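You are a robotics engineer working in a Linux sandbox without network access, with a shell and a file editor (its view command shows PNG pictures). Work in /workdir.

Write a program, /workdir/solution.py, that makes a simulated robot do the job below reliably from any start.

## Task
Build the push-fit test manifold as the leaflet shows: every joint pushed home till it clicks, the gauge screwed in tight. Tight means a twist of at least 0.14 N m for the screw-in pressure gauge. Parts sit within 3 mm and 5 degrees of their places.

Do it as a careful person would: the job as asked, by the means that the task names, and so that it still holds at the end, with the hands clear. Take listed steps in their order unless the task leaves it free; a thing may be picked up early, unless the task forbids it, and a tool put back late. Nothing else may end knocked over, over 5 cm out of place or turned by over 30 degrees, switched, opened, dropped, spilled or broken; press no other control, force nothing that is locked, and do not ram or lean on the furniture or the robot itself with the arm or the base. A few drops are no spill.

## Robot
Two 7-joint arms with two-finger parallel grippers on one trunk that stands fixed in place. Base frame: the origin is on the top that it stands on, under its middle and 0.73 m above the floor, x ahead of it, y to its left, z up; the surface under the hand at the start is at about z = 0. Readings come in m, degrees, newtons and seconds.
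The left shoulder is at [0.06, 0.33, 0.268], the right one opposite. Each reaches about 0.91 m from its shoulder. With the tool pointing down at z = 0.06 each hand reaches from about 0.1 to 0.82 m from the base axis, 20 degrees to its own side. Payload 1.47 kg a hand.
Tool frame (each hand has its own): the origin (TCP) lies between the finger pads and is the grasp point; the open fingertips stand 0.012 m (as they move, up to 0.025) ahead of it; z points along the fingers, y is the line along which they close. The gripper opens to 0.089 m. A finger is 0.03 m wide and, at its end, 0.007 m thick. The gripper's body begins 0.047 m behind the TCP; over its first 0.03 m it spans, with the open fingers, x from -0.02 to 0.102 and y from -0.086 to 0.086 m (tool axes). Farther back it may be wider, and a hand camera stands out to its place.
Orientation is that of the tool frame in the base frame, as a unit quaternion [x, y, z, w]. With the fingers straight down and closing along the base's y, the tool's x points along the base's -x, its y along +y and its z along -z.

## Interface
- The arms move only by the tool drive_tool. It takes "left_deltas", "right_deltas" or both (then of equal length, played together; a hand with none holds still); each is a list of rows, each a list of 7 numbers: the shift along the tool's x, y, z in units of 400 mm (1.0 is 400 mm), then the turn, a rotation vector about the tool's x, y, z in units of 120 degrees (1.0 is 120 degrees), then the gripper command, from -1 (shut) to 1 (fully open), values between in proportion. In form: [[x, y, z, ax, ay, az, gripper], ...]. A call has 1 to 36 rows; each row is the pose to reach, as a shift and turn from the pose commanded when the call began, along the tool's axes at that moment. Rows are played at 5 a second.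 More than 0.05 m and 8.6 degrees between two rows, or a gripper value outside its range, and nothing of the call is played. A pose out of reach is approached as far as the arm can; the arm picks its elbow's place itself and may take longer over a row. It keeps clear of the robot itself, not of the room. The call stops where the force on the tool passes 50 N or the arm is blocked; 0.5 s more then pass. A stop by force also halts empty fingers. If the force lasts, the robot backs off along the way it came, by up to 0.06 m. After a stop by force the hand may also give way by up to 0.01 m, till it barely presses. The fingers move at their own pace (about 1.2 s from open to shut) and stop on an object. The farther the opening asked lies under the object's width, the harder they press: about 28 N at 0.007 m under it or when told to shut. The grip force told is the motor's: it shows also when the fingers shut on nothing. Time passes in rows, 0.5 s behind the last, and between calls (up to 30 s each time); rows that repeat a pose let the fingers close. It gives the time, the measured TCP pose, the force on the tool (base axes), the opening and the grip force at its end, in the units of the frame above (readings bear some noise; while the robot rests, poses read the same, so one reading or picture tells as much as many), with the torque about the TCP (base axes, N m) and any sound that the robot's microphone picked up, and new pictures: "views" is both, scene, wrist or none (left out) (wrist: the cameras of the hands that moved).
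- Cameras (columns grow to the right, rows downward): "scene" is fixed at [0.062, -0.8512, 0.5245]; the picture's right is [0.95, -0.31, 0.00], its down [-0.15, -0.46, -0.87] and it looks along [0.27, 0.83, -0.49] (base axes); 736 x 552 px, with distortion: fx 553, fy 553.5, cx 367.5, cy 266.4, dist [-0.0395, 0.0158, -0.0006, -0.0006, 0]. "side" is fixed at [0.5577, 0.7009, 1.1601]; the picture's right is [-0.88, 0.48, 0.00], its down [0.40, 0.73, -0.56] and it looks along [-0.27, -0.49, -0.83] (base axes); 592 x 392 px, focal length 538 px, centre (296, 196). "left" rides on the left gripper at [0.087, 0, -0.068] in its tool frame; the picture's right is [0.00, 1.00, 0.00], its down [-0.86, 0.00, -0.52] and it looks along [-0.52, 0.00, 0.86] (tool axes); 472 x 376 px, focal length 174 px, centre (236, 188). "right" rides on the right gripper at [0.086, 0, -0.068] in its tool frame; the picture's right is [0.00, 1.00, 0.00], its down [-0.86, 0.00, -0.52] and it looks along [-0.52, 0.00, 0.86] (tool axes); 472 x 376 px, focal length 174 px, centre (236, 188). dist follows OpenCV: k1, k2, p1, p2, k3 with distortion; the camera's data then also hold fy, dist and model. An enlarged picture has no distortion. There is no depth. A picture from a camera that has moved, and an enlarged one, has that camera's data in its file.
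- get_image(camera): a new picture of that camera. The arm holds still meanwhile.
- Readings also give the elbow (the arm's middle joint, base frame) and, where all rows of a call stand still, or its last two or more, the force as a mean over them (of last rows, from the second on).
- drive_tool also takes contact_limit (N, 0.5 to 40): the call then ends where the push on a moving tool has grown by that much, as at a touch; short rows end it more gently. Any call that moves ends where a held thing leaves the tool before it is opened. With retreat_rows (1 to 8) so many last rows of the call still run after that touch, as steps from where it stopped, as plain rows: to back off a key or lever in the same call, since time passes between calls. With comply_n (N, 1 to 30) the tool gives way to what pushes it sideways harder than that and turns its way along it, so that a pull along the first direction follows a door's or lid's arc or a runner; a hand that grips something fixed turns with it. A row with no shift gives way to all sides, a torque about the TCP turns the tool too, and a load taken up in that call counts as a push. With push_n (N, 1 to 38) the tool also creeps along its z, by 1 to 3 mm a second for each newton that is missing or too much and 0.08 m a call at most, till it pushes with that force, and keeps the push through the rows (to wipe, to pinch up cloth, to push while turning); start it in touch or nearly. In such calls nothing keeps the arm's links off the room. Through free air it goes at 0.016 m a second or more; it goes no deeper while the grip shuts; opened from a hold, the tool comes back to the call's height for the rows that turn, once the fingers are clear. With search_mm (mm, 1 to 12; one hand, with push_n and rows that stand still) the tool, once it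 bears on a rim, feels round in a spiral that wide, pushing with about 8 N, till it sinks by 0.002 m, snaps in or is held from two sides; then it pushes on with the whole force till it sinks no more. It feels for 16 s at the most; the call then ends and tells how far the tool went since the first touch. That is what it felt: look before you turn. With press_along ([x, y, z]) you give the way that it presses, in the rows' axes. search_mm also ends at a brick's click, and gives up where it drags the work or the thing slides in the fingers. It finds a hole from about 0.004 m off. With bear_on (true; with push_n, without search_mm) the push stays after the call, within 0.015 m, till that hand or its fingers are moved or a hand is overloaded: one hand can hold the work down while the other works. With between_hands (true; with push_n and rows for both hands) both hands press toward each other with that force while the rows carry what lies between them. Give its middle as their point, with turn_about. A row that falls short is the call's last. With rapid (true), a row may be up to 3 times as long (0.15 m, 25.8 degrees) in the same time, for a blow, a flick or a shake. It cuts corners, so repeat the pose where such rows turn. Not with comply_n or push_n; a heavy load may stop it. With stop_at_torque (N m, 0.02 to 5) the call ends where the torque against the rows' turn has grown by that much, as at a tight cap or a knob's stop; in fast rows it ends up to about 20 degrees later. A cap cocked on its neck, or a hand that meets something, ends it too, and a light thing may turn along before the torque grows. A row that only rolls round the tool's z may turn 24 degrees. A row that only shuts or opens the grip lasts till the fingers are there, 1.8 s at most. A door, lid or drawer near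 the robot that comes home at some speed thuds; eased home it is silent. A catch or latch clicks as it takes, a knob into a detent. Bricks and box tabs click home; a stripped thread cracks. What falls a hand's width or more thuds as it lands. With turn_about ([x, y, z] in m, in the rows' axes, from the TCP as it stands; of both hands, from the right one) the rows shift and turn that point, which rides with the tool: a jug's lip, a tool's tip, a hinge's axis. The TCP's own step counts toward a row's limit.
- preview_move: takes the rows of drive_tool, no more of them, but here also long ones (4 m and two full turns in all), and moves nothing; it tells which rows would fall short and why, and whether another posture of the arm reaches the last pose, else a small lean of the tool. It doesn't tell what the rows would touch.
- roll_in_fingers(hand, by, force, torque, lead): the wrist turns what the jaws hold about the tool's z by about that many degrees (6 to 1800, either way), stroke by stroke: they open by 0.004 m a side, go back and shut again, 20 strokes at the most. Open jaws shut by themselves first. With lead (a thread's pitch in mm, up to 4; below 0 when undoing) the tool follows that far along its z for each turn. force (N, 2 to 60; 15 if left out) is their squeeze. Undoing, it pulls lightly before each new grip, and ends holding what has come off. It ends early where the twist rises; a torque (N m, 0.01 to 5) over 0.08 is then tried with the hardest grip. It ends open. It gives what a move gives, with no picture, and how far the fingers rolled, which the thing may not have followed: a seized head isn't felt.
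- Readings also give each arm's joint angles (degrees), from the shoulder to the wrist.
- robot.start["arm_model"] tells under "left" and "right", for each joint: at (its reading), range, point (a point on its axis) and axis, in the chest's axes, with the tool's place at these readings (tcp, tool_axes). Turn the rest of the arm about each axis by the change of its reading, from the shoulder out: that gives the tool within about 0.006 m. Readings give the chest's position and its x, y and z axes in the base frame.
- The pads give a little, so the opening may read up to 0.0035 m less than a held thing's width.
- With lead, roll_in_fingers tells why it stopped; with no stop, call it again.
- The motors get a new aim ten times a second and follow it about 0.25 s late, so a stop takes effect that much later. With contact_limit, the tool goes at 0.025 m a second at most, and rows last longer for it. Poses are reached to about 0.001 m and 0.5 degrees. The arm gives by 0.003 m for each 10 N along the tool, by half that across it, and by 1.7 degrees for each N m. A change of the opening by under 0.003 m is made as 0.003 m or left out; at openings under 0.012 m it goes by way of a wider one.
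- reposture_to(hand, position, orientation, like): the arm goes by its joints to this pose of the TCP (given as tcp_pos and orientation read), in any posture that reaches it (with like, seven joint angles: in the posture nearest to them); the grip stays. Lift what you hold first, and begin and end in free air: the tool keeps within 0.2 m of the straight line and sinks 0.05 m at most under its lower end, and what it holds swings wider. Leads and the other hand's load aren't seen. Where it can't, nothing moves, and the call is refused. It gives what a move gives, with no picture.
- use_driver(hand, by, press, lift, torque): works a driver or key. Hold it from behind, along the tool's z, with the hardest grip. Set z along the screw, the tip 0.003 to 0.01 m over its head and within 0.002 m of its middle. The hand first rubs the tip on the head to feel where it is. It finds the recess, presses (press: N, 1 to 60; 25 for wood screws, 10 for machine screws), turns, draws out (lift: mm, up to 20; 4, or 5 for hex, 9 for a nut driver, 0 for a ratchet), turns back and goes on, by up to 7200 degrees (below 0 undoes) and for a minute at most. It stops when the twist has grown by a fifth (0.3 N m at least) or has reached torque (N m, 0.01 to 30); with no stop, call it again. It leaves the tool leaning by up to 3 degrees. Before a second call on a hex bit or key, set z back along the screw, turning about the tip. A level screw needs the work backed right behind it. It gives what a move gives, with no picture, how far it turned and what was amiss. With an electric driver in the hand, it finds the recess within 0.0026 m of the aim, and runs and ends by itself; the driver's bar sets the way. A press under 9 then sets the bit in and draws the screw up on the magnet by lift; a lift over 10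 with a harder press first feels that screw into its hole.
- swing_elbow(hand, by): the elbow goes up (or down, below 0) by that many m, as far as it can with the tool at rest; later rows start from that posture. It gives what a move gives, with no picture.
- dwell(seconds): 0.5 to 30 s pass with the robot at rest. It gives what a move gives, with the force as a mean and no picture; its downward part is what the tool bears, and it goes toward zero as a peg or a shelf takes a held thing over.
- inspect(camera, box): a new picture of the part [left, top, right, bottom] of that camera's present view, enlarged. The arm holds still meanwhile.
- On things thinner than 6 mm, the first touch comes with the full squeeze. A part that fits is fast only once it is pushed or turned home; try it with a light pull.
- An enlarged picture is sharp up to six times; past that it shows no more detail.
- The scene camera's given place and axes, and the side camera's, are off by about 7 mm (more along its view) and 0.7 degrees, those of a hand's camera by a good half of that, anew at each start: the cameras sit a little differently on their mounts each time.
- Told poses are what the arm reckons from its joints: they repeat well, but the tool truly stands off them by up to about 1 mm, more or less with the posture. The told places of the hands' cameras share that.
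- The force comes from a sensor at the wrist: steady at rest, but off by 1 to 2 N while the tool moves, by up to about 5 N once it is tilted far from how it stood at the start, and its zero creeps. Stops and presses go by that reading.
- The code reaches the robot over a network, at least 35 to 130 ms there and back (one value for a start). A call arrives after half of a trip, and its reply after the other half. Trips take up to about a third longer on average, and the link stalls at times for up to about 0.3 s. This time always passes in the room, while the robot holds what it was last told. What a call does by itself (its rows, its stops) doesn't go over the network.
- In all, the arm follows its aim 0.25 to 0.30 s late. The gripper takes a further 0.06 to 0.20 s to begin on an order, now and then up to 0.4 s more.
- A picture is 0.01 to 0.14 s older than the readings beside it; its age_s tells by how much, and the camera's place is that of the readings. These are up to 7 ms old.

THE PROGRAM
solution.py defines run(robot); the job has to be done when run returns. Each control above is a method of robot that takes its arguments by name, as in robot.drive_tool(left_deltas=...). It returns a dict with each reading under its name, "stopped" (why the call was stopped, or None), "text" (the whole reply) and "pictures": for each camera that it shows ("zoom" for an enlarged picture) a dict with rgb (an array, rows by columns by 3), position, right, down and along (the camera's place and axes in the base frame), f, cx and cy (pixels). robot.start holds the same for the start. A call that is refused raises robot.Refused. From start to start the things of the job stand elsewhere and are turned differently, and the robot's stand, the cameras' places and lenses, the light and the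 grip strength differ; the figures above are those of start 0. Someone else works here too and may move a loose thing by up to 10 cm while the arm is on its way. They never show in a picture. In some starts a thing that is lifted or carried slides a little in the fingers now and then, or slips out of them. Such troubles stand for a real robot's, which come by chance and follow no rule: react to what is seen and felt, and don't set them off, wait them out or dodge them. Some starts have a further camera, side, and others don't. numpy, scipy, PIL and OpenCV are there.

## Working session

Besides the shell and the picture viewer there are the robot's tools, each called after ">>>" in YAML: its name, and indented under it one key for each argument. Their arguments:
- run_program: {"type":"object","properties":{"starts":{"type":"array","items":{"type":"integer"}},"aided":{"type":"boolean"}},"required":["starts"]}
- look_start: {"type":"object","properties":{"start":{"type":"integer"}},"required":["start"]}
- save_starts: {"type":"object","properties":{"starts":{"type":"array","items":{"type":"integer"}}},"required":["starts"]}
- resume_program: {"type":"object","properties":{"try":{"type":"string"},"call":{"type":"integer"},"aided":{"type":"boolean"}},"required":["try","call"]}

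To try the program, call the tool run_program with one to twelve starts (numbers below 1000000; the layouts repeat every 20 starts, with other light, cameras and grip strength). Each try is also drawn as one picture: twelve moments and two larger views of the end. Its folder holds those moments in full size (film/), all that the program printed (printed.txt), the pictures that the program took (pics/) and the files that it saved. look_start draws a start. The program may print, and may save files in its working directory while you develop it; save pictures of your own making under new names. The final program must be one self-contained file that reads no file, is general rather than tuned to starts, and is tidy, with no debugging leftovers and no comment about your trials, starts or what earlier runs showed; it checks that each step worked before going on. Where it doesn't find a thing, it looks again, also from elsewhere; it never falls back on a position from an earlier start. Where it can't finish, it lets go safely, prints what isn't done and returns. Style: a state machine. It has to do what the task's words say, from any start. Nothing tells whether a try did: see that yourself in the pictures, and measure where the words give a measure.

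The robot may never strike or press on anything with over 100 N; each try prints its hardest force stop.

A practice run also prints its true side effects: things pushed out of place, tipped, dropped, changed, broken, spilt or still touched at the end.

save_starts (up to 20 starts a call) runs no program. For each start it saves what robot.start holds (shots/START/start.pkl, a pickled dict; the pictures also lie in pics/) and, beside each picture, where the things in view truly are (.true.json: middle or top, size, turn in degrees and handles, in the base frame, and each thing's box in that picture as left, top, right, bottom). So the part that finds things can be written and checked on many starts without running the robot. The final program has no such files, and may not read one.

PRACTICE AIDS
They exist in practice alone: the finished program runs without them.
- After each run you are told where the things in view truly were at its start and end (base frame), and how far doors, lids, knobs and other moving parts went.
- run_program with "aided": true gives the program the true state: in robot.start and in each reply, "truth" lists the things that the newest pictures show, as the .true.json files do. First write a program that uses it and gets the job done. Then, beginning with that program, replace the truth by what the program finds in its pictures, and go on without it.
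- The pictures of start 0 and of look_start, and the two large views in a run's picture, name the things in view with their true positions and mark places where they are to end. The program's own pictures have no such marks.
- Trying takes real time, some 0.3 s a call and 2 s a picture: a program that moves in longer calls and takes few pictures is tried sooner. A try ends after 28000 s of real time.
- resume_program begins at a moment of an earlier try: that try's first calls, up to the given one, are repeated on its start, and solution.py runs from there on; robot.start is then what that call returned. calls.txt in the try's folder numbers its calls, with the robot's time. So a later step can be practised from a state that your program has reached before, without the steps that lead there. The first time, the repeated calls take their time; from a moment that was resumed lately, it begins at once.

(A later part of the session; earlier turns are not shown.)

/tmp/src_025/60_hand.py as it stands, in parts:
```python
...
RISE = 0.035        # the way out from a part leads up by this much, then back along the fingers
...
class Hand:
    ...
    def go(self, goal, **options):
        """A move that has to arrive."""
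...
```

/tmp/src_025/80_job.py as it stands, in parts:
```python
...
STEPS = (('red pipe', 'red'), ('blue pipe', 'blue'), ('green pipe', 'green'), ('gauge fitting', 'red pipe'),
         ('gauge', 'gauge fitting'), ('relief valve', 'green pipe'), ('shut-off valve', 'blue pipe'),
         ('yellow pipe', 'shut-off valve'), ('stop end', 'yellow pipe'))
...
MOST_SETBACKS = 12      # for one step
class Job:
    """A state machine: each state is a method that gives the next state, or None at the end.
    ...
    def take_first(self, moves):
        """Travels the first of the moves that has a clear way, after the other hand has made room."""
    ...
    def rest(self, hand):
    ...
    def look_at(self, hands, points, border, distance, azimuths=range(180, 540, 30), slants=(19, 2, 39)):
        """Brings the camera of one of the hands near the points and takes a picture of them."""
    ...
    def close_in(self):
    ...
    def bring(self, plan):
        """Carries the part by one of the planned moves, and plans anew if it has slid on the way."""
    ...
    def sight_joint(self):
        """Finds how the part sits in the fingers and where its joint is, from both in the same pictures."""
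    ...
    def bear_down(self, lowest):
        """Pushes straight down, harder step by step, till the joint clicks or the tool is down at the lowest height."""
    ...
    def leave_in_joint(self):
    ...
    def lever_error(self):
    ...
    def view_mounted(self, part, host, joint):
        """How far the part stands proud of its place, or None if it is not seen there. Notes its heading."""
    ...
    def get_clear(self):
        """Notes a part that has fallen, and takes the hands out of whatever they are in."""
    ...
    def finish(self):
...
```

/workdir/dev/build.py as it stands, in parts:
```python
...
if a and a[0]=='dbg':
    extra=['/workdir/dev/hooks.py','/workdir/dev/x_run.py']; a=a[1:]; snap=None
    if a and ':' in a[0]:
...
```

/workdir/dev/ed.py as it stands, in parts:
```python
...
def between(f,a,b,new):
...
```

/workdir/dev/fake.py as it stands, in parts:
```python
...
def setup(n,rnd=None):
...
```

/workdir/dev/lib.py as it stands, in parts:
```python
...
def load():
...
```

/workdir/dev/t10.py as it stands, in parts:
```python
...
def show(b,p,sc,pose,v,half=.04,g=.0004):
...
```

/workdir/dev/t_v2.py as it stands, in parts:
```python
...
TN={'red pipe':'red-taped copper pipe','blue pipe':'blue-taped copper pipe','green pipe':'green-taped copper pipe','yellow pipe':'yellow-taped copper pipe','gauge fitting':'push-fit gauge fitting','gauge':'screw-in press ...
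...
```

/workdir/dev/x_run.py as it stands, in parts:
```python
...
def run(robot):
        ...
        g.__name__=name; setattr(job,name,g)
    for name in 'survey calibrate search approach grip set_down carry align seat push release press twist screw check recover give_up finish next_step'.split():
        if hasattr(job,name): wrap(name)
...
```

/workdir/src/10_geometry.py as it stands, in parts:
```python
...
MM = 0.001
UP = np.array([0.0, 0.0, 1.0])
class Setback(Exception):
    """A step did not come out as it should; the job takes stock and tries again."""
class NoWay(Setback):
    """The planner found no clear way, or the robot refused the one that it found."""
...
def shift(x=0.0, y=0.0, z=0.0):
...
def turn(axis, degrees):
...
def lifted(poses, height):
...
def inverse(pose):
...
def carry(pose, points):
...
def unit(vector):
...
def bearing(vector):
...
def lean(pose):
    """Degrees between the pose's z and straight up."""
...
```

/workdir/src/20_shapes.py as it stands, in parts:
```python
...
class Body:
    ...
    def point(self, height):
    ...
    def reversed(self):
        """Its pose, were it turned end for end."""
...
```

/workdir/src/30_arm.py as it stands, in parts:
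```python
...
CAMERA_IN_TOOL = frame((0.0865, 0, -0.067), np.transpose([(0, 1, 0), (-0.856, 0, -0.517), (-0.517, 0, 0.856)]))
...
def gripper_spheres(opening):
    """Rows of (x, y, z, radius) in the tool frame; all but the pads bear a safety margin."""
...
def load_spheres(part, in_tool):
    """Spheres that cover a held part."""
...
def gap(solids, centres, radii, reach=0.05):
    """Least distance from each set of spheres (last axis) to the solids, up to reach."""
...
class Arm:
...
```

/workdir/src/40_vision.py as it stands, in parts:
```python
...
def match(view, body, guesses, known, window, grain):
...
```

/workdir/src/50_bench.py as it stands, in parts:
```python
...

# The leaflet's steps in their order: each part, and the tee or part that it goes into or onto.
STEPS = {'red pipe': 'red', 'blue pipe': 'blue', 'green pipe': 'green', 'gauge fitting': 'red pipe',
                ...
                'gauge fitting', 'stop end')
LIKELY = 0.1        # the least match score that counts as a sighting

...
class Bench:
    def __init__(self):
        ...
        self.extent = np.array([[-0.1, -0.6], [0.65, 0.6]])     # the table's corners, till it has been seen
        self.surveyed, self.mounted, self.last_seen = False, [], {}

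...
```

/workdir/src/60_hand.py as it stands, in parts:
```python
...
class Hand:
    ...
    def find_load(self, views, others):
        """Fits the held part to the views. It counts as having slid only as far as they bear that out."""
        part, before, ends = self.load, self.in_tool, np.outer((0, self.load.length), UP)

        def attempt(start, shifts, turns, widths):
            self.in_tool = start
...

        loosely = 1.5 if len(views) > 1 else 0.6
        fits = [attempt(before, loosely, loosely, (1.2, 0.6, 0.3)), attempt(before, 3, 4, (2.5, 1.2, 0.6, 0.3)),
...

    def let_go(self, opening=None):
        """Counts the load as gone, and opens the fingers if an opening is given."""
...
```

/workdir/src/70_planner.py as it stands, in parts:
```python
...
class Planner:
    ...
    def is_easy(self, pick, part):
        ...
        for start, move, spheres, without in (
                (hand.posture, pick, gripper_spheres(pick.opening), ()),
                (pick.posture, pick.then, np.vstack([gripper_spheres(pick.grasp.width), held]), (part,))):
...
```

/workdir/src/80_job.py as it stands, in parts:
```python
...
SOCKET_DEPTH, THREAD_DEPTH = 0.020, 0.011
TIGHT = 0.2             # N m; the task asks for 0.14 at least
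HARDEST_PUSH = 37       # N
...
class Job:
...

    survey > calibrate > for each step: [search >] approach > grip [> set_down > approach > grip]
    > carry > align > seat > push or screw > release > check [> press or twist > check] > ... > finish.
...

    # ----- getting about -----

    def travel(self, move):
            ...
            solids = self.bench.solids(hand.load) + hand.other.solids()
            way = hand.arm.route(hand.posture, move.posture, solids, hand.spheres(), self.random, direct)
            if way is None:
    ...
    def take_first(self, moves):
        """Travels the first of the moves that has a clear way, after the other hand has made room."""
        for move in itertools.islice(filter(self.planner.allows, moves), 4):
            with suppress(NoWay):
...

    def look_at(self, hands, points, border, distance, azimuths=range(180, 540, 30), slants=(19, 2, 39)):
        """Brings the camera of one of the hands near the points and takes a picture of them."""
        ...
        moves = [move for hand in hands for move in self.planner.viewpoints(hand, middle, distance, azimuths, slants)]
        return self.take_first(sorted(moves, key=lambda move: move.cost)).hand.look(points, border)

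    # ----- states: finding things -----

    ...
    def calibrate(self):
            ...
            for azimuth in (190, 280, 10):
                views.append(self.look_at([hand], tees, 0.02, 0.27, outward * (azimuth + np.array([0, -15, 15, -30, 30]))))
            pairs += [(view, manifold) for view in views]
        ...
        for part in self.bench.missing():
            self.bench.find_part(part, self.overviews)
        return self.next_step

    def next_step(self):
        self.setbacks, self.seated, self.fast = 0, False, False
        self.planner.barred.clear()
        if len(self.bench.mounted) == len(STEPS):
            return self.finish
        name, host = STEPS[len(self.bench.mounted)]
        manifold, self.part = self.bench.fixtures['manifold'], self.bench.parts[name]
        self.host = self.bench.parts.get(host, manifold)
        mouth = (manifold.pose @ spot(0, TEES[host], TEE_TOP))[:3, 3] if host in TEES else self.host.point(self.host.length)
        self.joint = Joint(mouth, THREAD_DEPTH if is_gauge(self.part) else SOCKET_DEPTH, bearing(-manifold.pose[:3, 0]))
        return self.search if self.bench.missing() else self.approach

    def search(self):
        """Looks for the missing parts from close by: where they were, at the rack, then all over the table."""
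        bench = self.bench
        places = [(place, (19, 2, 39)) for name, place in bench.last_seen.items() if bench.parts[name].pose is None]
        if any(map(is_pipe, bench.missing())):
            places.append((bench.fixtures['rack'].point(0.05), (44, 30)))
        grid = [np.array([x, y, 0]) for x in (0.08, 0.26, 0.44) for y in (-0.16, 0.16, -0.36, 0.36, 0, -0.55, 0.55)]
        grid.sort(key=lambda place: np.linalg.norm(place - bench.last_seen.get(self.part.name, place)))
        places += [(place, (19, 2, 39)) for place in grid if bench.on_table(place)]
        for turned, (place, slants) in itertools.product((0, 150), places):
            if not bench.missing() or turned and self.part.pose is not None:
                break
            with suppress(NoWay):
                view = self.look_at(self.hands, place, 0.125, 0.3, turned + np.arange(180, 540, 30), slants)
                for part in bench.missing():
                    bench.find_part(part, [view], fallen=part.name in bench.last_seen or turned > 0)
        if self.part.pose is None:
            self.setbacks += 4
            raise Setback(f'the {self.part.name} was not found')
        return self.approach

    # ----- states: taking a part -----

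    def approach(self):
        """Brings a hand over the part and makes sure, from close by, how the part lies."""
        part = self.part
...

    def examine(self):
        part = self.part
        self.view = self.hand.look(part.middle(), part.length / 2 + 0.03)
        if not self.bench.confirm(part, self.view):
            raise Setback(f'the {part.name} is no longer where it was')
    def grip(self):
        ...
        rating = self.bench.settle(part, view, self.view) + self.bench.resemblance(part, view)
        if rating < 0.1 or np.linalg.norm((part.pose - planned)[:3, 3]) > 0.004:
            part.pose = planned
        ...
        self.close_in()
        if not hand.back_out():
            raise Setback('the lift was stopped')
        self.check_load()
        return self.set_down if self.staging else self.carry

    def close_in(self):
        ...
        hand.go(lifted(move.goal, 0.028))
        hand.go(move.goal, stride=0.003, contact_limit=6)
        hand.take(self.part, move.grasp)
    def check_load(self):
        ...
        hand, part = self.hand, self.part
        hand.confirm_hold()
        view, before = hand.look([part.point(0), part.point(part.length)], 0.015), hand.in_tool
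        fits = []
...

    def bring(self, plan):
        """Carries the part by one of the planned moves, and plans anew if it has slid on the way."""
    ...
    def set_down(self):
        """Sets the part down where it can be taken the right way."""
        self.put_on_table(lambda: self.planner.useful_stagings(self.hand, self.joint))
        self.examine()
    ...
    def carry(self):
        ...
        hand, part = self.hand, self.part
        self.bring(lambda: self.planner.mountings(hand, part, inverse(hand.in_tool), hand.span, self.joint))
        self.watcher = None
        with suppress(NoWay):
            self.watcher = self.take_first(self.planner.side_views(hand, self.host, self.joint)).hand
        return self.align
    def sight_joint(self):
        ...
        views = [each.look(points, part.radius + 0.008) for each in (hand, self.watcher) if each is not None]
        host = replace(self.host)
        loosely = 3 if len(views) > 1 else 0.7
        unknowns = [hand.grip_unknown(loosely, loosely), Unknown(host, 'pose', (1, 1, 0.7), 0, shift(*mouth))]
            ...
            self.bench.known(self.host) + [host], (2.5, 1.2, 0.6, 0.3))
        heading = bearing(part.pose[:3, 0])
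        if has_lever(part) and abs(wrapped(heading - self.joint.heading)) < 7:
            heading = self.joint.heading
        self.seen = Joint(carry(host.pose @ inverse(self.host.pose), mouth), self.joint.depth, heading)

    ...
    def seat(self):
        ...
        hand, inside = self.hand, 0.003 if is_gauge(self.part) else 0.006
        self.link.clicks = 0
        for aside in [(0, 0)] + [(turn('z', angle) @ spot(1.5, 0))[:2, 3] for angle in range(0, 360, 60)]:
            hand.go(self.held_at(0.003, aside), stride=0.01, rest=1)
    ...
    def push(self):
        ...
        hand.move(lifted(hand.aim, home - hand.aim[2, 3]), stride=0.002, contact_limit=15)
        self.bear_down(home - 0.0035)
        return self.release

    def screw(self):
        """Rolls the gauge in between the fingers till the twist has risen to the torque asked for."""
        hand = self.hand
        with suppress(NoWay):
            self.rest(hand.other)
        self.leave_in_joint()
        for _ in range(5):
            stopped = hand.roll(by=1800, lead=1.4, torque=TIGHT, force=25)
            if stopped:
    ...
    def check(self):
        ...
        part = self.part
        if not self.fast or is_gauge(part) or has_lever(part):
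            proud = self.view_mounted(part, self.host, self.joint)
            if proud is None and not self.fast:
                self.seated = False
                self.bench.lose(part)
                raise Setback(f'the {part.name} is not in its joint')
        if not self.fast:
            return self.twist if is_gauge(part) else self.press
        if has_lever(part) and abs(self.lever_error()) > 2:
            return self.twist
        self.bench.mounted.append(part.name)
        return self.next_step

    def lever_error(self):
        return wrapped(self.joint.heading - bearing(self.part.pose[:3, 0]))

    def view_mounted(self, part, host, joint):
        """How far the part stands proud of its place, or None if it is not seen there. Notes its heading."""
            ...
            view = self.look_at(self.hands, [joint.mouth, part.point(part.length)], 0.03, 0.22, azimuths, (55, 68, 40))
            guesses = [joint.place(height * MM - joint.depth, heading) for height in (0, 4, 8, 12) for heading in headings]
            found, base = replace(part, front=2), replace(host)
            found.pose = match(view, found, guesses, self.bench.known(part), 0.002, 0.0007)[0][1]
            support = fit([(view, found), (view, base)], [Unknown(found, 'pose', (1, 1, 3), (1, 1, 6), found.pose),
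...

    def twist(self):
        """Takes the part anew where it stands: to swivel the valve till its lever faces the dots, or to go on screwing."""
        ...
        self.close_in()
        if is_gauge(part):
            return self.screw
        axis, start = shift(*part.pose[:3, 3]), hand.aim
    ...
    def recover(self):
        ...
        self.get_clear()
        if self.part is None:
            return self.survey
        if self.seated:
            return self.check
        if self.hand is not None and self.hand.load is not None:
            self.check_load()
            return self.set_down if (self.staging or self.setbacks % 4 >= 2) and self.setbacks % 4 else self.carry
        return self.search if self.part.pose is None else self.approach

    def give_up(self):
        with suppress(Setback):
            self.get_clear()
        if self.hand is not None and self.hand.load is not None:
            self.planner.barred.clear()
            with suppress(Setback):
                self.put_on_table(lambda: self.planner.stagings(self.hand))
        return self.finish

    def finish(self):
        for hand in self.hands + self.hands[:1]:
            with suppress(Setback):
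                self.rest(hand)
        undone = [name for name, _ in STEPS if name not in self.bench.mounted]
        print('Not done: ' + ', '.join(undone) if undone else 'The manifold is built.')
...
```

```bash
cd /workdir && python - <<'EOF'
import sys; sys.path.insert(0,'dev'); from ed import *
sub('70',"(hand.posture, pick, gripper_spheres(pick.opening), ())","(hand.rest, pick, gripper_spheres(pick.opening), ())")
between('80',"# The leaflet's steps","TIGHT = ","")
between('80','    survey > calibrate > for each','    # ----- getting about','''    survey > calibrate > [search >] next_step
    next_step > [search >] approach > grip > set_down > next_step, for a part that would get shut in
    next_step > [search >] approach > grip [> set_down > approach > grip] > carry > align > seat
              > push or screw > release > check [> press, twist or take_out > ...] > next_step
    next_step > finish, when all is mounted and the lever has been checked once more
    A setback in any state leads to recover, and too many in one step lead to give_up.
    """

    def __init__(self, robot):
        self.link, self.bench = Link(robot), Bench()
        self.hands = right, left = Hand(self.link, 'right'), Hand(self.link, 'left')
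        right.other, left.other = left, right
        self.planner = Planner(self.bench, self.hands)
        self.overviews, self.setbacks, self.presses = [], 0, 0
        self.unweighed = list(STEPS)[1:]            # parts that may yet have to be moved before the building begins
        self.rechecks = ['shut-off valve']          # what later steps may have disturbed
        self.part = self.joint = None               # the step in hand
        self.early = False                          # the part is only being moved, ahead of its turn
        self.hand = self.watcher = None             # who does it, and who looks on from the side
        self.view = None                            # the newest picture of the part where it lies
        self.staging = False                        # the part has to be set down and taken anew
        self.seen = None                            # the joint as the working hand finds it
        self.seated = self.fast = False             # the part stands in its joint; it has clicked or is tight

    def run(self):
        state = self.survey
        while state is not None:
            try:
                state = state()
            except Setback as setback:
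                print(f'{state.__name__}: {setback}')
                self.setbacks += 1
                state = self.recover
            if self.setbacks > MOST_SETBACKS:
                self.setbacks, state = 0, self.give_up

''')
sub('80',"hand.spheres(), self.random, direct)","hand.spheres(), self.planner.random, direct)")
sub('80',"itertools.islice(filter(self.planner.allows, moves), 4)","itertools.islice((move for move in moves if not move.is_like(self.planner.barred)), 4)")
sub('80',"self.take_first(sorted(moves, key=lambda move: move.cost)).hand.look","self.take_first(cheapest_first(moves)).hand.look")
between('80',"            self.bench.find_part(part, self.overviews)\n","    def examine(self):",'''            self.bench.find_part(part, self.overviews)
        return self.search

    def next_step(self):
        bench, self.setbacks, self.presses = self.bench, 0, 0
        self.planner.barred.clear()
        self.planner.awkward.clear()
        self.early = False
        while self.unweighed and not self.early:
            self.part = bench.parts[self.unweighed.pop(0)]
            self.early = self.part.pose is not None and self.planner.gets_shut_in(self.part)
        if not self.early:
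            to_do = [name for name in STEPS if name not in bench.mounted]
            if not to_do + self.rechecks:
                return self.finish
            self.part = bench.parts[to_do[0] if to_do else self.rechecks.pop()]
        self.joint = bench.joint(self.part)
        self.seated = self.fast = self.part.name in bench.mounted
        return self.check if self.seated else self.search

    def search(self):
        """Looks for missing parts from close by: where they were, at the rack, then all over the table."""
        bench = self.bench
        places = [(place, (19, 2, 39)) for name, place in bench.last_seen.items() if bench.parts[name].pose is None]
        if any(map(is_pipe, bench.missing())):
            places.append((bench.fixtures['rack'].point(0.05), (44, 30)))
        grid = [np.array([x, y, 0]) for x in (0.08, 0.26, 0.44) for y in (-0.16, 0.16, -0.36, 0.36, 0, -0.55, 0.55)]
        grid.sort(key=lambda place: np.linalg.norm(place - places[0][0]) if places else 0)
        places += [(place, (19, 2, 39)) for place in grid if bench.on_table(place)]
        for turned, (place, slants) in itertools.product((0, 150), places):
            if not bench.missing() or turned and self.part not in bench.missing():
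                break
            with suppress(NoWay):
                self.search_at(place, turned + np.arange(180, 540, 30), slants)
        if self.part in bench.missing():
            self.setbacks += 4
            raise Setback(f'the {self.part.name} was not found')
        return self.next_step if self.part is None else self.approach

    def search_at(self, place, azimuths, slants):
        """Looks round the place, and at whatever may be a missing part there also from another side."""
        hand, leads = self.aim_at(self.hands, place, 0.3, azimuths, slants), []
        view = hand.look(place, 0.14)
        for part in self.bench.missing():
            for score, pose, _ in ranked(self.bench.sightings(part, view, True))[:2]:
                if score > FAINT:
                    middle = carry(pose, part.length / 2 * UP)
                    leads.append((score, part, middle, hand.look(middle, part.length / 2 + 0.035)))
        for _, part, middle, first in ranked(leads):
            if part.pose is None:
                azimuths = bearing(first.pose[:3, 3] - middle) + np.array([120, -120, 150, -150, 90, -90, 180, 60, -60])
                second = self.aim_at(self.hands, middle, 0.23, azimuths, (38, 28, 50)).look(middle, part.length / 2 + 0.045)
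                self.bench.pin_down(part, [first, second], middle)

    # ----- states: taking a part -----

    def approach(self):
        """Brings a hand over the part and makes sure, from close by, how the part lies."""
        part = self.part
        for _ in range(8):
            move = self.planner.best_pick(part, to_mount=not self.early)
            if move is None:
                self.planner.barred.clear()
                self.setbacks += 2
                self.bench.lose(part)
                raise NoWay(f'no way to take the {part.name}')
            with suppress(NoWay):
                self.hand, self.staging, planned = self.take_first([move]).hand, move.staging, part.pose
                self.examine()
                distance, degrees = move.follow(part, planned)
                if distance < 0.002 and degrees < 4:
                    return self.grip
                self.hand.entered = None
        raise Setback(f'the {part.name} could not be approached')

''')
between('80',"    def look_at(self","    # ----- states: finding things",'''    def aim_at(self, hands, target, distance, azimuths, slants):
        """Brings the camera of one of the hands near the target. Gives that hand."""
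        return self.take_first(cheapest_first(
            move for hand in hands for move in self.planner.viewpoints(hand, target, distance, azimuths, slants))).hand

''')
sub('80',"                views.append(self.look_at([hand], tees, 0.02, 0.27, outward * (azimuth + np.array([0, -15, 15, -30, 30]))))",
"""                azimuths = outward * (azimuth + np.array([0, -15, 15, -30, 30]))
                views.append(self.aim_at([hand], tees.mean(0), 0.27, azimuths, (19, 2, 39)).look(tees, 0.02))""")
sub('80',"self.bench.confirm(part, self.view):","self.bench.confirm(part, self.view, self.leniency()):")
sub('80',"    def examine(self):",'''    def leniency(self):
        """A part that keeps being found again where it was is hard to make out from here; less is asked of its looks."""
        return 0.05 * max(0, self.setbacks - 2)

    def examine(self):''')
sub('80',"if rating < 0.1 or np","if rating < -0.15 - 3 * self.leniency() or np")
between('80',"        hand.go(move.goal, stride=0.003, contact_limit=6)","    def bring(self",'''        if not hand.move(move.goal, stride=0.003, contact_limit=6):
            if np.linalg.norm((hand.pose - move.goal)[:3, 3]) > 0.003:
                self.planner.barred.append(move)
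                raise Setback(f'the fingers met something on their way down to the {self.part.name}')
            hand.go(lifted(hand.pose, 0.001))
        hand.take(self.part, move.grasp)

    def check_load(self):
        """Makes sure that the part is still between the fingers, and finds how it sits there.
        Says whether it sits as before."""
        self.hand.confirm_hold()
        view = self.hand.look([self.part.point(0), self.part.point(self.part.length)], 0.015)
        return self.hand.find_load([view], []) < 0.0025

''')
between('80',"        self.put_on_table(lambda: self.planner.useful_stagings","        hand.confirm_hold()\n        hand.let_go(move.opening)",'''        self.put_on_table(lambda: self.planner.useful_stagings(self.hand))
        self.setbacks += 1
        self.examine()
        return self.next_step if self.early else self.approach

    def put_on_table(self, plan):
        hand = self.hand
        move = self.bring(plan)
        hand.go(way_out(move.goal, RISE), stride=0.02, rest=1)
        if hand.move(lifted(move.goal, 0.006), stride=0.004, contact_limit=6):
            hand.move(lifted(move.goal, -0.005), stride=0.001, contact_limit=3)
''')
sub('80',"inverse(hand.in_tool), hand.span, self.joint))","inverse(hand.in_tool), hand.span))")
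sub('80',"side_views(hand, self.host, self.joint)","side_views(hand, self.joint)")
between('80',"        host = replace(self.host)\n        loosely","        heading = bearing(part.pose[:3, 0])",'''        host = replace(self.joint.host)
        others = self.bench.known(self.joint.host) + [host]
        unknowns = [Unknown(host, 'pose', (1, 1, 0.7), 0, shift(*mouth))]
        unknowns += [Unknown(view, 'told', slack, 0.12, view.told) for view, slack in zip(views, (0.3, 1.5))]
        fit([(view, host) for view in views], unknowns, others, (2.5, 1.2, 0.6, 0.3))
        hand.find_load(views, others)
''')
sub('80',"self.seen = Joint(carry(host.pose @ inverse(self.host.pose), mouth), self.joint.depth, heading)","self.seen = replace(self.joint, mouth=carry(host.pose @ inverse(self.joint.host.pose), mouth), heading=heading)")
sub('80','''        self.bear_down(home - 0.0035)
        return self.release
''','''        self.bear_down(home - 0.0035)
        if not self.fast and not all(map(self.is_held_sideways, (-1, 1))):
            raise Setback(f'the {self.part.name} has missed its joint')
        return self.release

    def is_held_sideways(self, side):
        hand, middle = self.hand, self.hand.aim
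        free = hand.move(middle @ shift(y=0.004 * side), stride=0.001, contact_limit=5)
        hand.move(middle)
        return not free
''')
between('80',"        if not self.fast or is_gauge(part) or has_lever(part):","    def lever_error",'''        if not self.fast or is_gauge(part) or has_lever(part):
            proud = self.view_mounted()
            if proud is None and not self.fast:
                self.seated = False
                self.bench.lose(part)
                raise Setback(f'the {part.name} is not in its joint')
            if is_gauge(part) and self.fast and (proud or 0) > 0.0028:
                return self.take_out
        if not self.fast:
            return self.twist if is_gauge(part) else self.press if self.presses < 2 else self.take_out
        if has_lever(part) and abs(self.lever_error()) > 2:
            return self.twist
        self.bench.mounted.add(part.name)
        return self.next_step

''')
sub('50',"self.surveyed, self.mounted, self.last_seen = False, [], {}","self.surveyed, self.mounted, self.last_seen = False, set(), {}")
sub('50',"LIKELY = 0.1        # the least match score that counts as a sighting","LIKELY, FAINT = 0.1, -0.05  # the least match scores that count as a sighting, and as worth a closer look")
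between('80',"    def view_mounted(self","            guesses = [joint.place(height",'''    def view_mounted(self):
        """How far the part stands proud of its place, or None if it is not seen there. Notes its heading."""
        part, joint, host = self.part, self.joint, self.joint.host
        headings, ends = range(0, 360, 10 if has_lever(part) else 360), np.array([joint.mouth, part.point(part.length)])
        for first in bearing(part.pose[:3, 0]) * has_lever(part) + np.array([0, 90, -90]):
            azimuths = first + np.array([0, -30, 30, -60, 60, -90, 90, -135, 135])
            view = self.aim_at(self.hands, ends.mean(0), 0.22, azimuths, (55, 68, 40)).look(ends, 0.03)
''')
sub('80',"found.pose = match(view, found, guesses, self.bench.known(part), 0.002, 0.0007)[0][1]","_, found.pose = best(match(view, found, guesses, self.bench.known(part), 0.002, 0.0007))")
sub('80','''        self.link.clicks = 0
        hand.go(lifted(move.goal, 0.02), stride=0.015, rest=1)''','''        self.link.clicks, self.presses = 0, self.presses + 1
        hand.go(lifted(move.goal, 0.02), stride=0.015, rest=1)''')
between('80',"    def twist(self):","        if is_gauge(part):\n            return self.screw",'''    def regrip(self, angle):
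        """Takes the part anew where it stands, with room to turn it by the angle or by a share of it, which it gives."""
        for share in (1, 0.5, 0.25):
            moves = self.planner.turning_picks(self.part, share * angle)
            if moves:
                break
        self.hand = self.take_first(moves).hand
        self.hand.go(way_out(self.hand.entered.goal, RISE), stride=0.02)
        self.close_in()
        return share * angle

    def take_out(self):
        """Takes out a part that will not go home, to mount it afresh. The yellow pipe then was the wrong way up."""
        self.regrip(0)
        hand, part = self.hand, self.part
        self.setbacks += 1
        if is_gauge(part):
            hand.roll(by=-1800, lead=-THREAD_PITCH, force=40)
            hand.set_opening(0)
        self.fast = not hand.move(lifted(hand.aim, 0.008), stride=0.002, contact_limit=12)
        if self.fast:
            self.bench.mounted.add(part.name)
            return self.release
        self.seated, self.presses = False, 0
        if part.name == 'yellow pipe':
            hand.in_tool = inverse(hand.pose) @ part.reversed()
        hand.back_out()
        self.check_load()
        return self.set_down

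    def twist(self):
        """Swivels the valve till its lever faces the dots, or goes on screwing the gauge in."""
        angle = self.regrip(self.lever_error() * has_lever(self.part))
        hand, part, move = self.hand, self.part, self.hand.entered
        self.setbacks += 1
''')
sub('80','''        hand.back_out()
        self.setbacks += 1
        return self.check if self.setbacks <= MOST_SETBACKS else self.give_up
''','''        hand.back_out()
        return self.check
''')
sub('80',"lead=1.4,","lead=THREAD_PITCH,")
sub('80',"TIGHT = 0.2 ","THREAD_PITCH = 1.4      # mm\nTIGHT = 0.2 ")
sub('80',"if is_gauge(part) and self.fast and (proud or 0) > 0.0028:","if is_gauge(part) and self.fast and (proud or 0) > 0.0028 and part.name not in self.bench.mounted:")
between('80',"        if self.part is None:\n            return self.survey","    def finish(self):",'''        if self.part is None:
            return self.search if self.hands[0].lens.correction[:3, 3].any() else self.survey
        if self.seated:
            return self.check
        if self.hand is not None and self.hand.load is not None:
            self.check_load()
            change = self.setbacks % 3 == 2 and not self.early
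            return self.set_down if self.staging != change else self.carry
        return self.search

    def give_up(self):
        """Lets go safely. A part that could not be moved early is left for its turn, and the job goes on."""
        with suppress(Setback):
            self.get_clear()
        if self.hand is not None and self.hand.load is not None:
            self.planner.barred.clear()
            with suppress(Setback):
                self.put_on_table(lambda: self.planner.stagings(self.hand))
        return self.next_step if self.early and all(hand.load is None for hand in self.hands) else self.finish

''')
sub('80',"[name for name, _ in STEPS if name","[name for name in STEPS if name")
sub('80',"if self.part.pose is None else self.approach","",0) if False else None
sub('dev/x_run.py',"set_down carry align","set_down take_out carry align")
EOF
grep -n "self.host\|look_at\|\.allows" src/*.py; cat > dev/t11.py <<'EOF'
from fake import *
store=pickle.load(open('dev/layouts.pkl','rb'))
def layout(n):
    """n<20: the known layouts; beyond: the same places, shuffled a little, with random headings"""
    job,T,M=setup(n); b=job.bench; rnd=np.random.default_rng(n)
    for k,p in b.parts.items():
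        c=np.array(T[TN[k]]['centre']); p.pose=store[n%20].get(k); racked=k[-4:]=='pipe' and k!='yellow pipe'
        if p.pose is None or np.linalg.norm((p.middle()-c)[:2])>.012:
            st=b.stances(p,c,False); p.pose=st[rnd.integers(len(st))] if not racked else shift(c[0],c[1],.005)
        if k!='shut-off valve': p.pose=shift(*c-p.middle())@p.pose
        if k=='yellow pipe' and c[2]<.009: p.pose=shift(*c)@turn('z',bearing(p.pose[:3,2])+180*rnd.integers(2))@turn('y',90)@shift(z=-.03)
        if k=='shut-off valve': p.pose=max([s for s in b.stances(p,p.middle(),False)],key=lambda s:np.trace(s[:3,:3].T@p.pose[:3,:3]))
        while n>=20 and not racked:
            st=b.stances(p,c+np.r_[rnd.uniform(-.06,.06,2),0],False); p.pose=st[rnd.integers(len(st))]; sp=load_spheres(p,p.pose)
            if gap(b.solids(p)[1:]+[s for h in job.hands for s in h.arm.column],sp[:,:3]+[0,0,.006],sp[:,3])>.0005 and b.floor(p.middle())<.01: break
    for h in job.hands: job.rest(h)
    return job,T,M
def teleport(job,h,pose,w):
    q,_=h.arm.solve(pose[None],h.posture[None],8); r=job.link.reading
    r[h.side+'_tcp_pos']=pose[:3,3]; r[h.side+'_orientation']=Rotation.from_matrix(pose[:3,:3]).as_quat(); r[h.side+'_joint angles']=np.degrees(q[0]); r[h.side+'_width']=w; h.aim=pose; h.opening=w; h.update()
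def pick(job,p,out):
    pl=job.planner
    for _ in range(8):
        mv=pl.best_pick(p,not job.early)
        if mv is None: raise NoWay('NONE')
        try: job.take_first([mv]); break
        except NoWay: out.append('x')
    else: raise NoWay('NOROUTE')
    h=mv.hand; out.append(f'{"EARLY " if job.early else "STAGE " if mv.staging else ""}{h.side[0]}{mv.grasp.pitch} {mv.cost:.1f}')
    h.load,h.in_tool,h.span=p,inverse(mv.goal)@p.pose,mv.grasp.width
    teleport(job,h,mv.above,h.span)
    return h,mv.staging
def play(n):
    job,T,M=layout(n); b=job.bench; pl=job.planner; outs=[]; t0=time.time(); job.rechecks=[]
    while job.next_step()!=job.finish:
        p,j=job.part,job.joint; name=p.name; out=[name[:3]]
        try:
            for _ in range(3):
                h,st=pick(job,p,out)
                if not st: break
                mv=job.take_first(pl.useful_stagings(h)); p.pose=mv.goal@h.in_tool; h.let_go(mv.opening)
                if job.early: break
            if job.early: outs.append(' '.join(out)); continue
            mv=job.take_first(pl.mountings(h,p,inverse(h.in_tool),h.span))
            try: job.take_first(pl.side_views(h,j))
            except NoWay: out.append('NOWATCH')
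            job.hand=h; job.leave_in_joint(); teleport(job,h,mv.goal@shift(z=-.05),mv.opening)
            if pl.barred: out.append(f'b{len(pl.barred)}')
            if name=='shut-off valve':
                e=job.lever_error(); out.append('err%.0f'%e)
                for k in range(4):
                    if abs(e)<1: break
                    for share in (1,.5,.25):
                        ms=pl.turning_picks(p,share*e)
                        if ms: break
                    job.take_first(ms); out.append(f't{share}'); p.pose=p.pose@turn('z',share*e); e=job.lever_error()
            if name!='gauge': job.take_first(pl.pressings(p))
        except NoWay as e:
            out.append('FAIL '+str(e)); [h.let_go() for h in job.hands]
            if job.early: outs.append(' '.join(out)); continue
        p.pose=j.place(-j.depth,180.); b.mounted.add(name)
        if name[-4:]!='pipe' or len(out)>2 or name[0]=='y': outs.append(' '.join(out))
    print(n,'|'.join(outs),round(time.time()-t0),flush=True)
if __name__=='__main__':
    for n in map(int,sys.argv[1:]): play(n)
EOF
(python dev/t11.py 0 1 3 10 12 > /tmp/m1.txt 2>&1 &  python dev/t11.py 6 11 15 13 > /tmp/m2.txt 2>&1; wait); cat /tmp/m1.txt /tmp/m2.txt
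```

```text
0 gau l-75 1.1|gau l0 0.4|rel r-45 1.4|shu r-45 1.9 err-60 t1|yel l-90 1.5|sto l-30 2.5 61
1 rel EARLY l75 3.3|gau l-90 1.2|gau r0 0.9|rel l-45 0.7|shu l-75 2.6 err-90 t1|yel l-45 1.3|sto l0 0.5 60
3 rel EARLY l90 3.6|shu EARLY r-120 3.8|yel EARLY l-120 3.8|gau l-45 2.6|gau l0 0.4|rel l-45 0.8|shu r-45 2.1 err-60 t1|yel l-45 1.1|sto r-15 1.0 114
10 yel EARLY l-120 3.9|gau r-45 0.8|gau l0 0.7|rel l-45 0.8|shu r-60 2.4 err105 t1|yel l-75 1.0|sto l0 0.7 74
12 gau EARLY l-30 3.4|shu EARLY l105 3.2|yel EARLY r-105 4.7|gau l-90 1.9|gau r0 0.6|rel l-45 0.9|shu l-45 1.5 err-60 t1|yel r-45 1.0|sto l-30 1.5 47
6 yel EARLY l-105 4.0|sto EARLY l-30 3.7|gau r-75 2.0|gau l0 0.4|rel l-45 1.0|shu r-45 2.0 err-45 t1|yel r-60 1.0|sto l0 1.0 69
11 rel EARLY lNone 4.2|sto EARLY l-15 3.2|gau l-60 0.8|gau l0 0.4|rel l-45 0.7|shu l-75 2.6 err-105 t1|yel l-45 1.5|sto l0 1.0 94
15 gau EARLY l-120 3.9|rel EARLY l75 3.4|shu EARLY r75 3.3|gau l-45 0.7|gau r0 0.6|rel l-45 0.7|shu r-45 1.7 err-60 t1|yel l-75 1.1|sto l-30 1.5 105
13 gau EARLY rNone 4.0|gau EARLY l-30 3.2|shu EARLY lNone 4.2|gau r-45 0.6|gau l0 0.6|rel r-60 1.0|shu l-60 2.2 err-105 t1|yel r-45 0.9|sto l0 0.6 55
```

```bash
cd /workdir && python - <<'EOF'
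import sys; sys.path.insert(0,'dev'); from ed import *
sub('dev/off.py',"    job=Job(rep); job.link","""    if 'host' in snap['job']:
        for k in ('joint','seen'):
            if snap['job'][k]: snap['job'][k][2]['host']=snap['job']['host']
        snap['bench']['mounted']=set(snap['bench']['mounted'])
    job=Job(rep); job.link""")
EOF
cat > dev/t38.py <<'EOF'
from off import *
part_i,nparts=int(sys.argv[1]),int(sys.argv[2]); stress=int(sys.argv[3]); rnd=np.random.default_rng(1)
eps=pickle.load(open('eps.pkl','rb')); runs=sorted({e['run'] for e in eps})[part_i::nparts]; errs=[]
for e in eps:
    if e['run'] not in runs: continue
    job,rep=at(e['run'],e['align'],'align'); h=job.hand; p=job.part; out=[]; t0=time.time()
    for trial in range(1+stress):
        h.in_tool=e['nominal']
        if trial:
            u=h.grip_unknown(1,1); d=rnd.normal(size=2); d*=rnd.uniform(3,8)/np.linalg.norm(d); u.put(np.array([d[0],0,d[1],0,rnd.uniform(-10,10),0]))
        for j,c in e['ins']:
            if c!=e['side']: continue
            goto(job,rep,j-1)
            if j<=e['align']: job.check_load()
            else: job.sight_joint()
        ef=((e['T']@h.in_tool)[:3,3]-job.seen.mouth)*1000
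        if not e['good']: ef=((h.in_tool-e['nominal'])[:3,3])*1000
        out.append(round(float(np.linalg.norm(ef[:2])),1))
    errs.append(out); 
    if out[0]>.8 or max(out)>1.5: print(e['run'][-7:],e['part'],out,round(time.time()-t0,1),flush=True)
errs=np.array(errs); print('n',len(errs),'rms',np.sqrt((errs[:,0]**2).mean()).round(2),'stress >1.5:',(errs[:,1:]>1.5).mean().round(3) if stress else '')
EOF
cd dev; (python t38.py 0 2 3 > /tmp/m1.txt 2>&1 &  python t38.py 1 2 3 > /tmp/m2.txt 2>&1; wait); cat /tmp/m1.txt /tmp/m2.txt
```

```text
start64 gauge fitting [0.5, 13.2, 0.5, 0.5] 7.4
start69 gauge fitting [3.4, 3.3, 3.4, 3.5] 8.3
n 25 rms 0.81 stress >1.5: 0.053
start62 red pipe [14.0, 14.0, 14.0, 14.0] 6.3
start67 gauge fitting [0.3, 5.5, 0.3, 0.3] 6.9
start67 shut-off valve [0.1, 2.1, 0.1, 0.1] 10.5
n 23 rms 2.95 stress >1.5: 0.072
```

```bash
cd /workdir && cat > dev/t39.py <<'EOF'
from off import *
eps=pickle.load(open('eps.pkl','rb')); ims=[]
f0=S.fit; last=[]
def f1(pairs,unk,others,widths):
    r=f0(pairs,unk,others,widths); b=pairs[0][1]
    if b.front==2: print('    ',widths[0],np.round(r,2),np.round(job.hand.in_tool[:3,3]*1000,1),np.round(job.hand.in_tool[:3,2],2))
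    last[:]=[pairs,others]; return r
S.fit=f1
for run,name in (('025_start69','gauge fitting'),('025_start62','red pipe')):
    e=[e for e in eps if e['run']==run and e['part']==name][0]
    job,rep=at(e['run'],e['align'],'align'); h=job.hand; p=job.part; h.in_tool=e['nominal']; print(np.round(h.in_tool[:3,3]*1000,1),np.round(h.in_tool[:3,2],2))
    for k,(j,c) in enumerate([x for x in e['ins'] if x[1]==e['side']]):
        goto(job,rep,j-1)
        if j<=e['align']: job.check_load()
        else: job.sight_joint()
        print('  ->',np.round(h.in_tool[:3,3]*1000,1))
        if k in(0,3): ims+=[ov(v,[p],list(last[1])) for v,_ in last[0]]
show(ims,3)
EOF
cd dev; python t39.py
```

```text
[ 1.5  0.  24.8] [-0.87 -0.   -0.5 ]
     1.2 [0.73] [ 3.1  0.7 24.8] [-0.86  0.01 -0.51]
     2.5 [0.73] [ 3.6  0.7 24.4] [-0.86  0.01 -0.51]
     5 [0.73] [ 3.6  0.7 24.3] [-0.86  0.01 -0.51]
  -> [ 3.1  0.7 24.8]
     1.2 [0.64] [ 5.3  0.7 25.1] [-0.86  0.01 -0.52]
     2.5 [0.62] [ 3.4  0.7 26.6] [-0.83  0.01 -0.55]
     5 [0.6] [ 0.1  0.4 29.3] [-0.78  0.01 -0.62]
  -> [ 5.3  0.7 25.1]
     1.2 [0.51 0.43] [ 4.1  0.4 26.2] [-0.86  0.01 -0.5 ]
     2.5 [0.51 0.42] [ 5.6  0.7 24.4] [-0.84  0.01 -0.54]
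     5 [0.49 0.44] [ 5.4  0.6 24.4] [-0.84  0.01 -0.55]
     3 [0.49 0.33] [17.3 -0.1 31.8] [-0.85  0.01 -0.53]
     3 [0.47 0.35] [16.1  0.3 32. ] [-0.89  0.   -0.47]
     3 [0.36 0.24] [-1.1  0.3 20.9] [-0.84  0.01 -0.54]
     3 [0.34 0.19] [-14.5   1.1  14.9] [-0.81  0.02 -0.58]
  -> [ 5.4  0.6 24.4]
     1.2 [0.51 0.41] [ 5.5  1.  24.5] [-0.83  0.01 -0.55]
     2.5 [0.53 0.36] [ 5.9  0.8 24.5] [-0.84  0.01 -0.54]
     5 [0.52 0.41] [ 5.4  1.  24.5] [-0.83  0.01 -0.56]
     3 [0.38 0.21] [23.8 -0.5 31.9] [-0.9   0.03 -0.44]
     3 [0.46 0.35] [12.   0.8 30.1] [-0.85  0.01 -0.52]
     3 [0.38 0.27] [-2.9  0.6 22.2] [-0.78  0.01 -0.62]
     3 [0.45 0.25] [-12.5   1.2  10.9] [-0.86  0.01 -0.51]
  -> [ 5.4  1.  24.5]
[ 21.9   0.  102. ] [-0.26 -0.   -0.97]
     1.2 [0.44] [ 25.5   2.1 101.7] [-0.28 -0.01 -0.96]
     2.5 [0.44] [ 27.    2.  100.1] [-0.28 -0.   -0.96]
     5 [0.44] [27.   2.  99.8] [-0.27 -0.   -0.96]
     3 [0.49] [ 20.1   3.1 119.9] [-0.13 -0.02 -0.99]
     3 [0.52] [ 24.1   2.5 107.6] [-0.17 -0.02 -0.99]
     3 [0.67] [33.8  1.3 79.9] [-0.27 -0.01 -0.96]
     3 [0.51] [27.8  1.4 76. ] [-0.27 -0.01 -0.96]
  -> [33.8  1.3 79.9]
     1.2 [0.77] [34.6  1.2 80.1] [-0.27 -0.01 -0.96]
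     2.5 [0.78] [34.7  1.2 79.9] [-0.27 -0.01 -0.96]
     5 [0.78] [34.7  1.2 79.9] [-0.27 -0.01 -0.96]
  -> [34.7  1.2 79.9]
     1.2 [0.8  0.85] [33.9  0.8 80.6] [-0.26 -0.01 -0.97]
     2.5 [0.8  0.85] [33.9  0.8 80.6] [-0.26 -0.01 -0.97]
     5 [0.8  0.85] [33.9  0.8 80.6] [-0.26 -0.01 -0.97]
  -> [33.9  0.8 80.6]
     1.2 [0.8  0.85] [33.8  0.9 80.3] [-0.26 -0.01 -0.97]
     2.5 [0.8  0.85] [33.8  0.9 80.3] [-0.26 -0.01 -0.97]
     5 [0.8  0.85] [33.8  0.9 80.3] [-0.26 -0.01 -0.97]
  -> [33.8  0.9 80.3]
```

View /workdir/view/a.png

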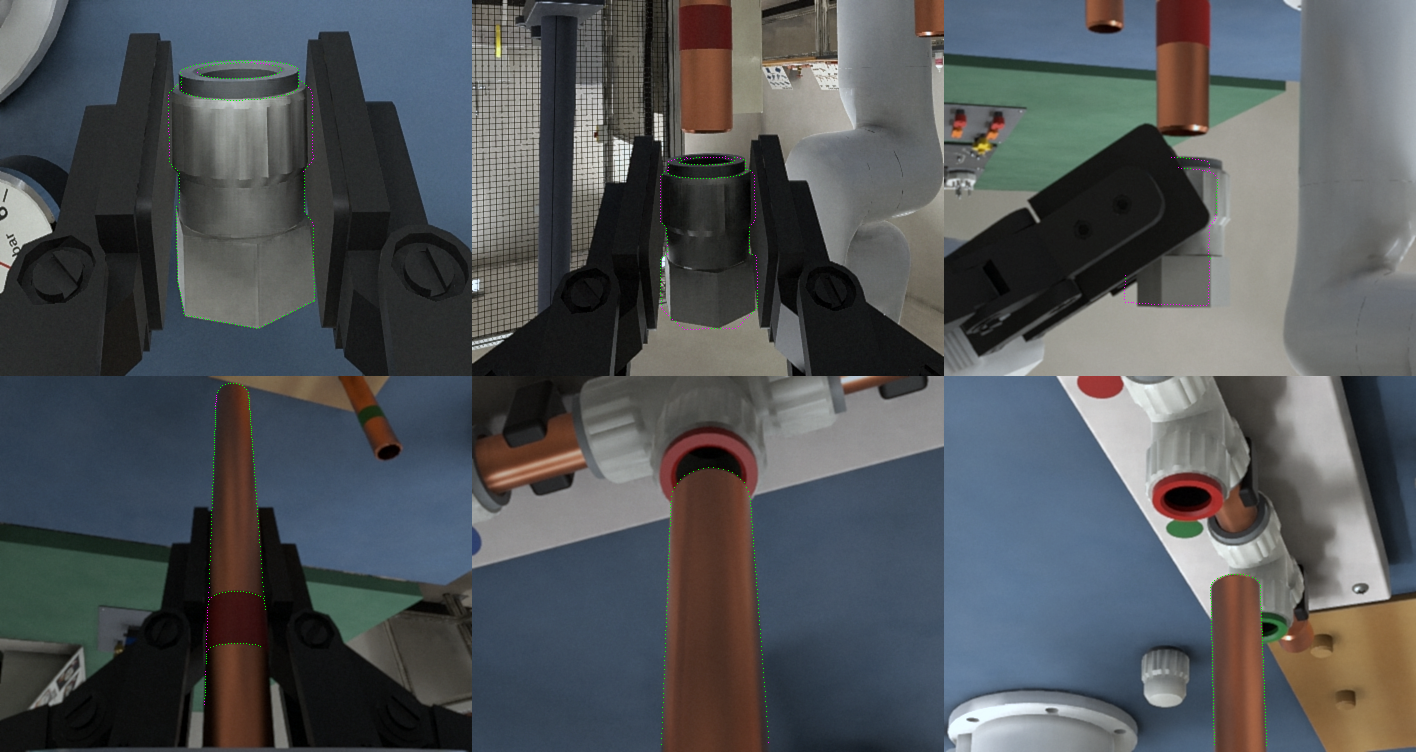

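```bash
cd /workdir && python - <<'EOF'
import sys; sys.path.insert(0,'dev'); from ed import *
between('60',"        loosely = 1.5 if len(views)","    def let_go(self",'''        middle = carry(before, ends.mean(0))
        sight = unit((middle - CAMERA_IN_TOOL[:3, 3]) * (1, 0, 1))
        fits = [attempt(before, 3, 4, (2.5, 1.2, 0.6, 0.3)), attempt(before, 5, 10, (5, 2.5, 1.2, 0.6, 0.3))]
        fits += [attempt(shift(*depth * MM * sight) @ before, 1.5, 1.5, (1.2, 0.6, 0.3))
                 for depth in ((0, -3, 3, -6, 6) if len(views) > 1 else (0,))]
        if best(fits)[1] < 0.5:
            fits += [attempt(before @ shift(z=along), 4, 8, (3, 1.2, 0.6, 0.3)) for along in (-0.02, -0.01, 0.01, 0.02)]
        self.in_tool = best(fits)[2]
        depth = (carry(self.in_tool, ends.mean(0)) - middle) @ sight
        if len(views) == 1 and abs(depth) < 0.004:      # one picture tells depth no better than that
            self.in_tool = shift(*-depth * sight) @ self.in_tool
        self.update()
        return slide().max()

''')
between('60',"        def attempt(start","        middle = carry(before",'''        def slide():
            return np.linalg.norm(carry(self.in_tool, ends) - carry(before, ends), axis=1)

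        def attempt(start, shifts, turns, widths):
            self.in_tool = start
            self.update()
            support = np.mean(fit([(view, part) for view in views], [self.grip_unknown(shifts, turns)], others, widths))
            return support - min(12 * slide().mean(), 0.12), support, self.in_tool

''')
sub('60','''"""Fits the held part to the views. It counts as having slid only as far as they bear that out."""''','''"""Fits the held part to the views. Gives how far it has slid, which is only as far as they bear out."""''')
EOF
cd dev; (python t38.py 0 2 3 > /tmp/m1.txt 2>&1 &  python t38.py 1 2 3 > /tmp/m2.txt 2>&1; wait); cat /tmp/m1.txt /tmp/m2.txt
cat > t40.py <<'EOF'
from off import *
# confirm() on every logged approach view: ratings of own pose and of the reversed one
for d in sorted(glob.glob('/workdir/runs/025_*')):
    d=d.split('/')[-1]
    for n,f in snaps(d,'grip'):
        job,rep=at(d,n,'grip'); p=job.part
        if p.name!='yellow pipe': continue
        E=rep.E; k0=max(j for j in range(n+1) if E[j][0]=='inspect'); goto(job,rep,k0-1); v=job.hand.look(p.middle(),.03); p0=p.pose; out=[]
        for start in (p0,p.reversed()):
            p.pose=start; s=job.bench.settle(p,v); r=job.bench.resemblance(p,v); out.append((round(s,2),round(r,2),round(lean(p.pose),1),round(p.middle()[2]*1000,1)))
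        res=[]
        for flip in (0,1):
            p.pose=p0; p.pose=p.reversed() if flip else p0; ok=job.bench.confirm(p,v); res.append(ok and int(np.sign(p.pose[:3,2]@p0[:3,2])))
        print(d,n,out,res)
EOF
python t40.py
```

```text
start61 shut-off valve [1.6, 0.2, 0.3, 0.2] 10.2
n 25 rms 0.56 stress >1.5: 0.0
start62 red pipe [14.0, 14.0, 14.0, 14.0] 9.5
start67 gauge fitting [0.3, 8.7, 0.4, 0.3] 8.9
start67 shut-off valve [0.1, 3.6, 0.1, 0.1] 12.3
n 23 rms 2.95 stress >1.5: 0.072
025_start61 422 [(0.79, 0.6, np.float64(89.4), np.float64(6.8)), (0.72, 0.6, np.float64(90.7), np.float64(5.1))] [1, 1]
025_start62 471 [(0.72, 0.63, np.float64(81.3), np.float64(7.3)), (0.79, 0.63, np.float64(98.4), np.float64(8.0))] [-1, -1]
025_start64 339 [(0.82, 0.6, np.float64(91.3), np.float64(4.9)), (0.73, 0.54, np.float64(88.1), np.float64(6.0))] [1, 1]
025_start67 345 [(0.75, 0.57, np.float64(85.6), np.float64(6.3)), (0.76, 0.63, np.float64(94.0), np.float64(5.6))] [-1, -1]
025_start67 360 [(0.73, 0.54, np.float64(86.1), np.float64(5.3)), (0.78, 0.59, np.float64(93.4), np.float64(5.1))] [-1, -1]
025_start67 384 [(0.71, 0.54, np.float64(86.6), np.float64(6.1)), (0.78, 0.6, np.float64(92.8), np.float64(5.2))] [-1, -1]
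025_start67 408 [(0.69, 0.54, np.float64(87.3), np.float64(6.2)), (0.78, 0.6, np.float64(92.0), np.float64(5.2))] [-1, -1]
025_start67 430 [(0.7, 0.52, np.float64(87.2), np.float64(6.2)), (0.78, 0.6, np.float64(92.1), np.float64(5.3))] [-1, -1]
025_start67 454 [(0.72, 0.51, np.float64(87.2), np.float64(6.4)), (0.78, 0.59, np.float64(92.2), np.float64(5.3))] [-1, -1]
025_start67 476 [(0.71, 0.53, np.float64(86.6), np.float64(6.1)), (0.78, 0.6, np.float64(92.8), np.float64(5.2))] [-1, -1]
```

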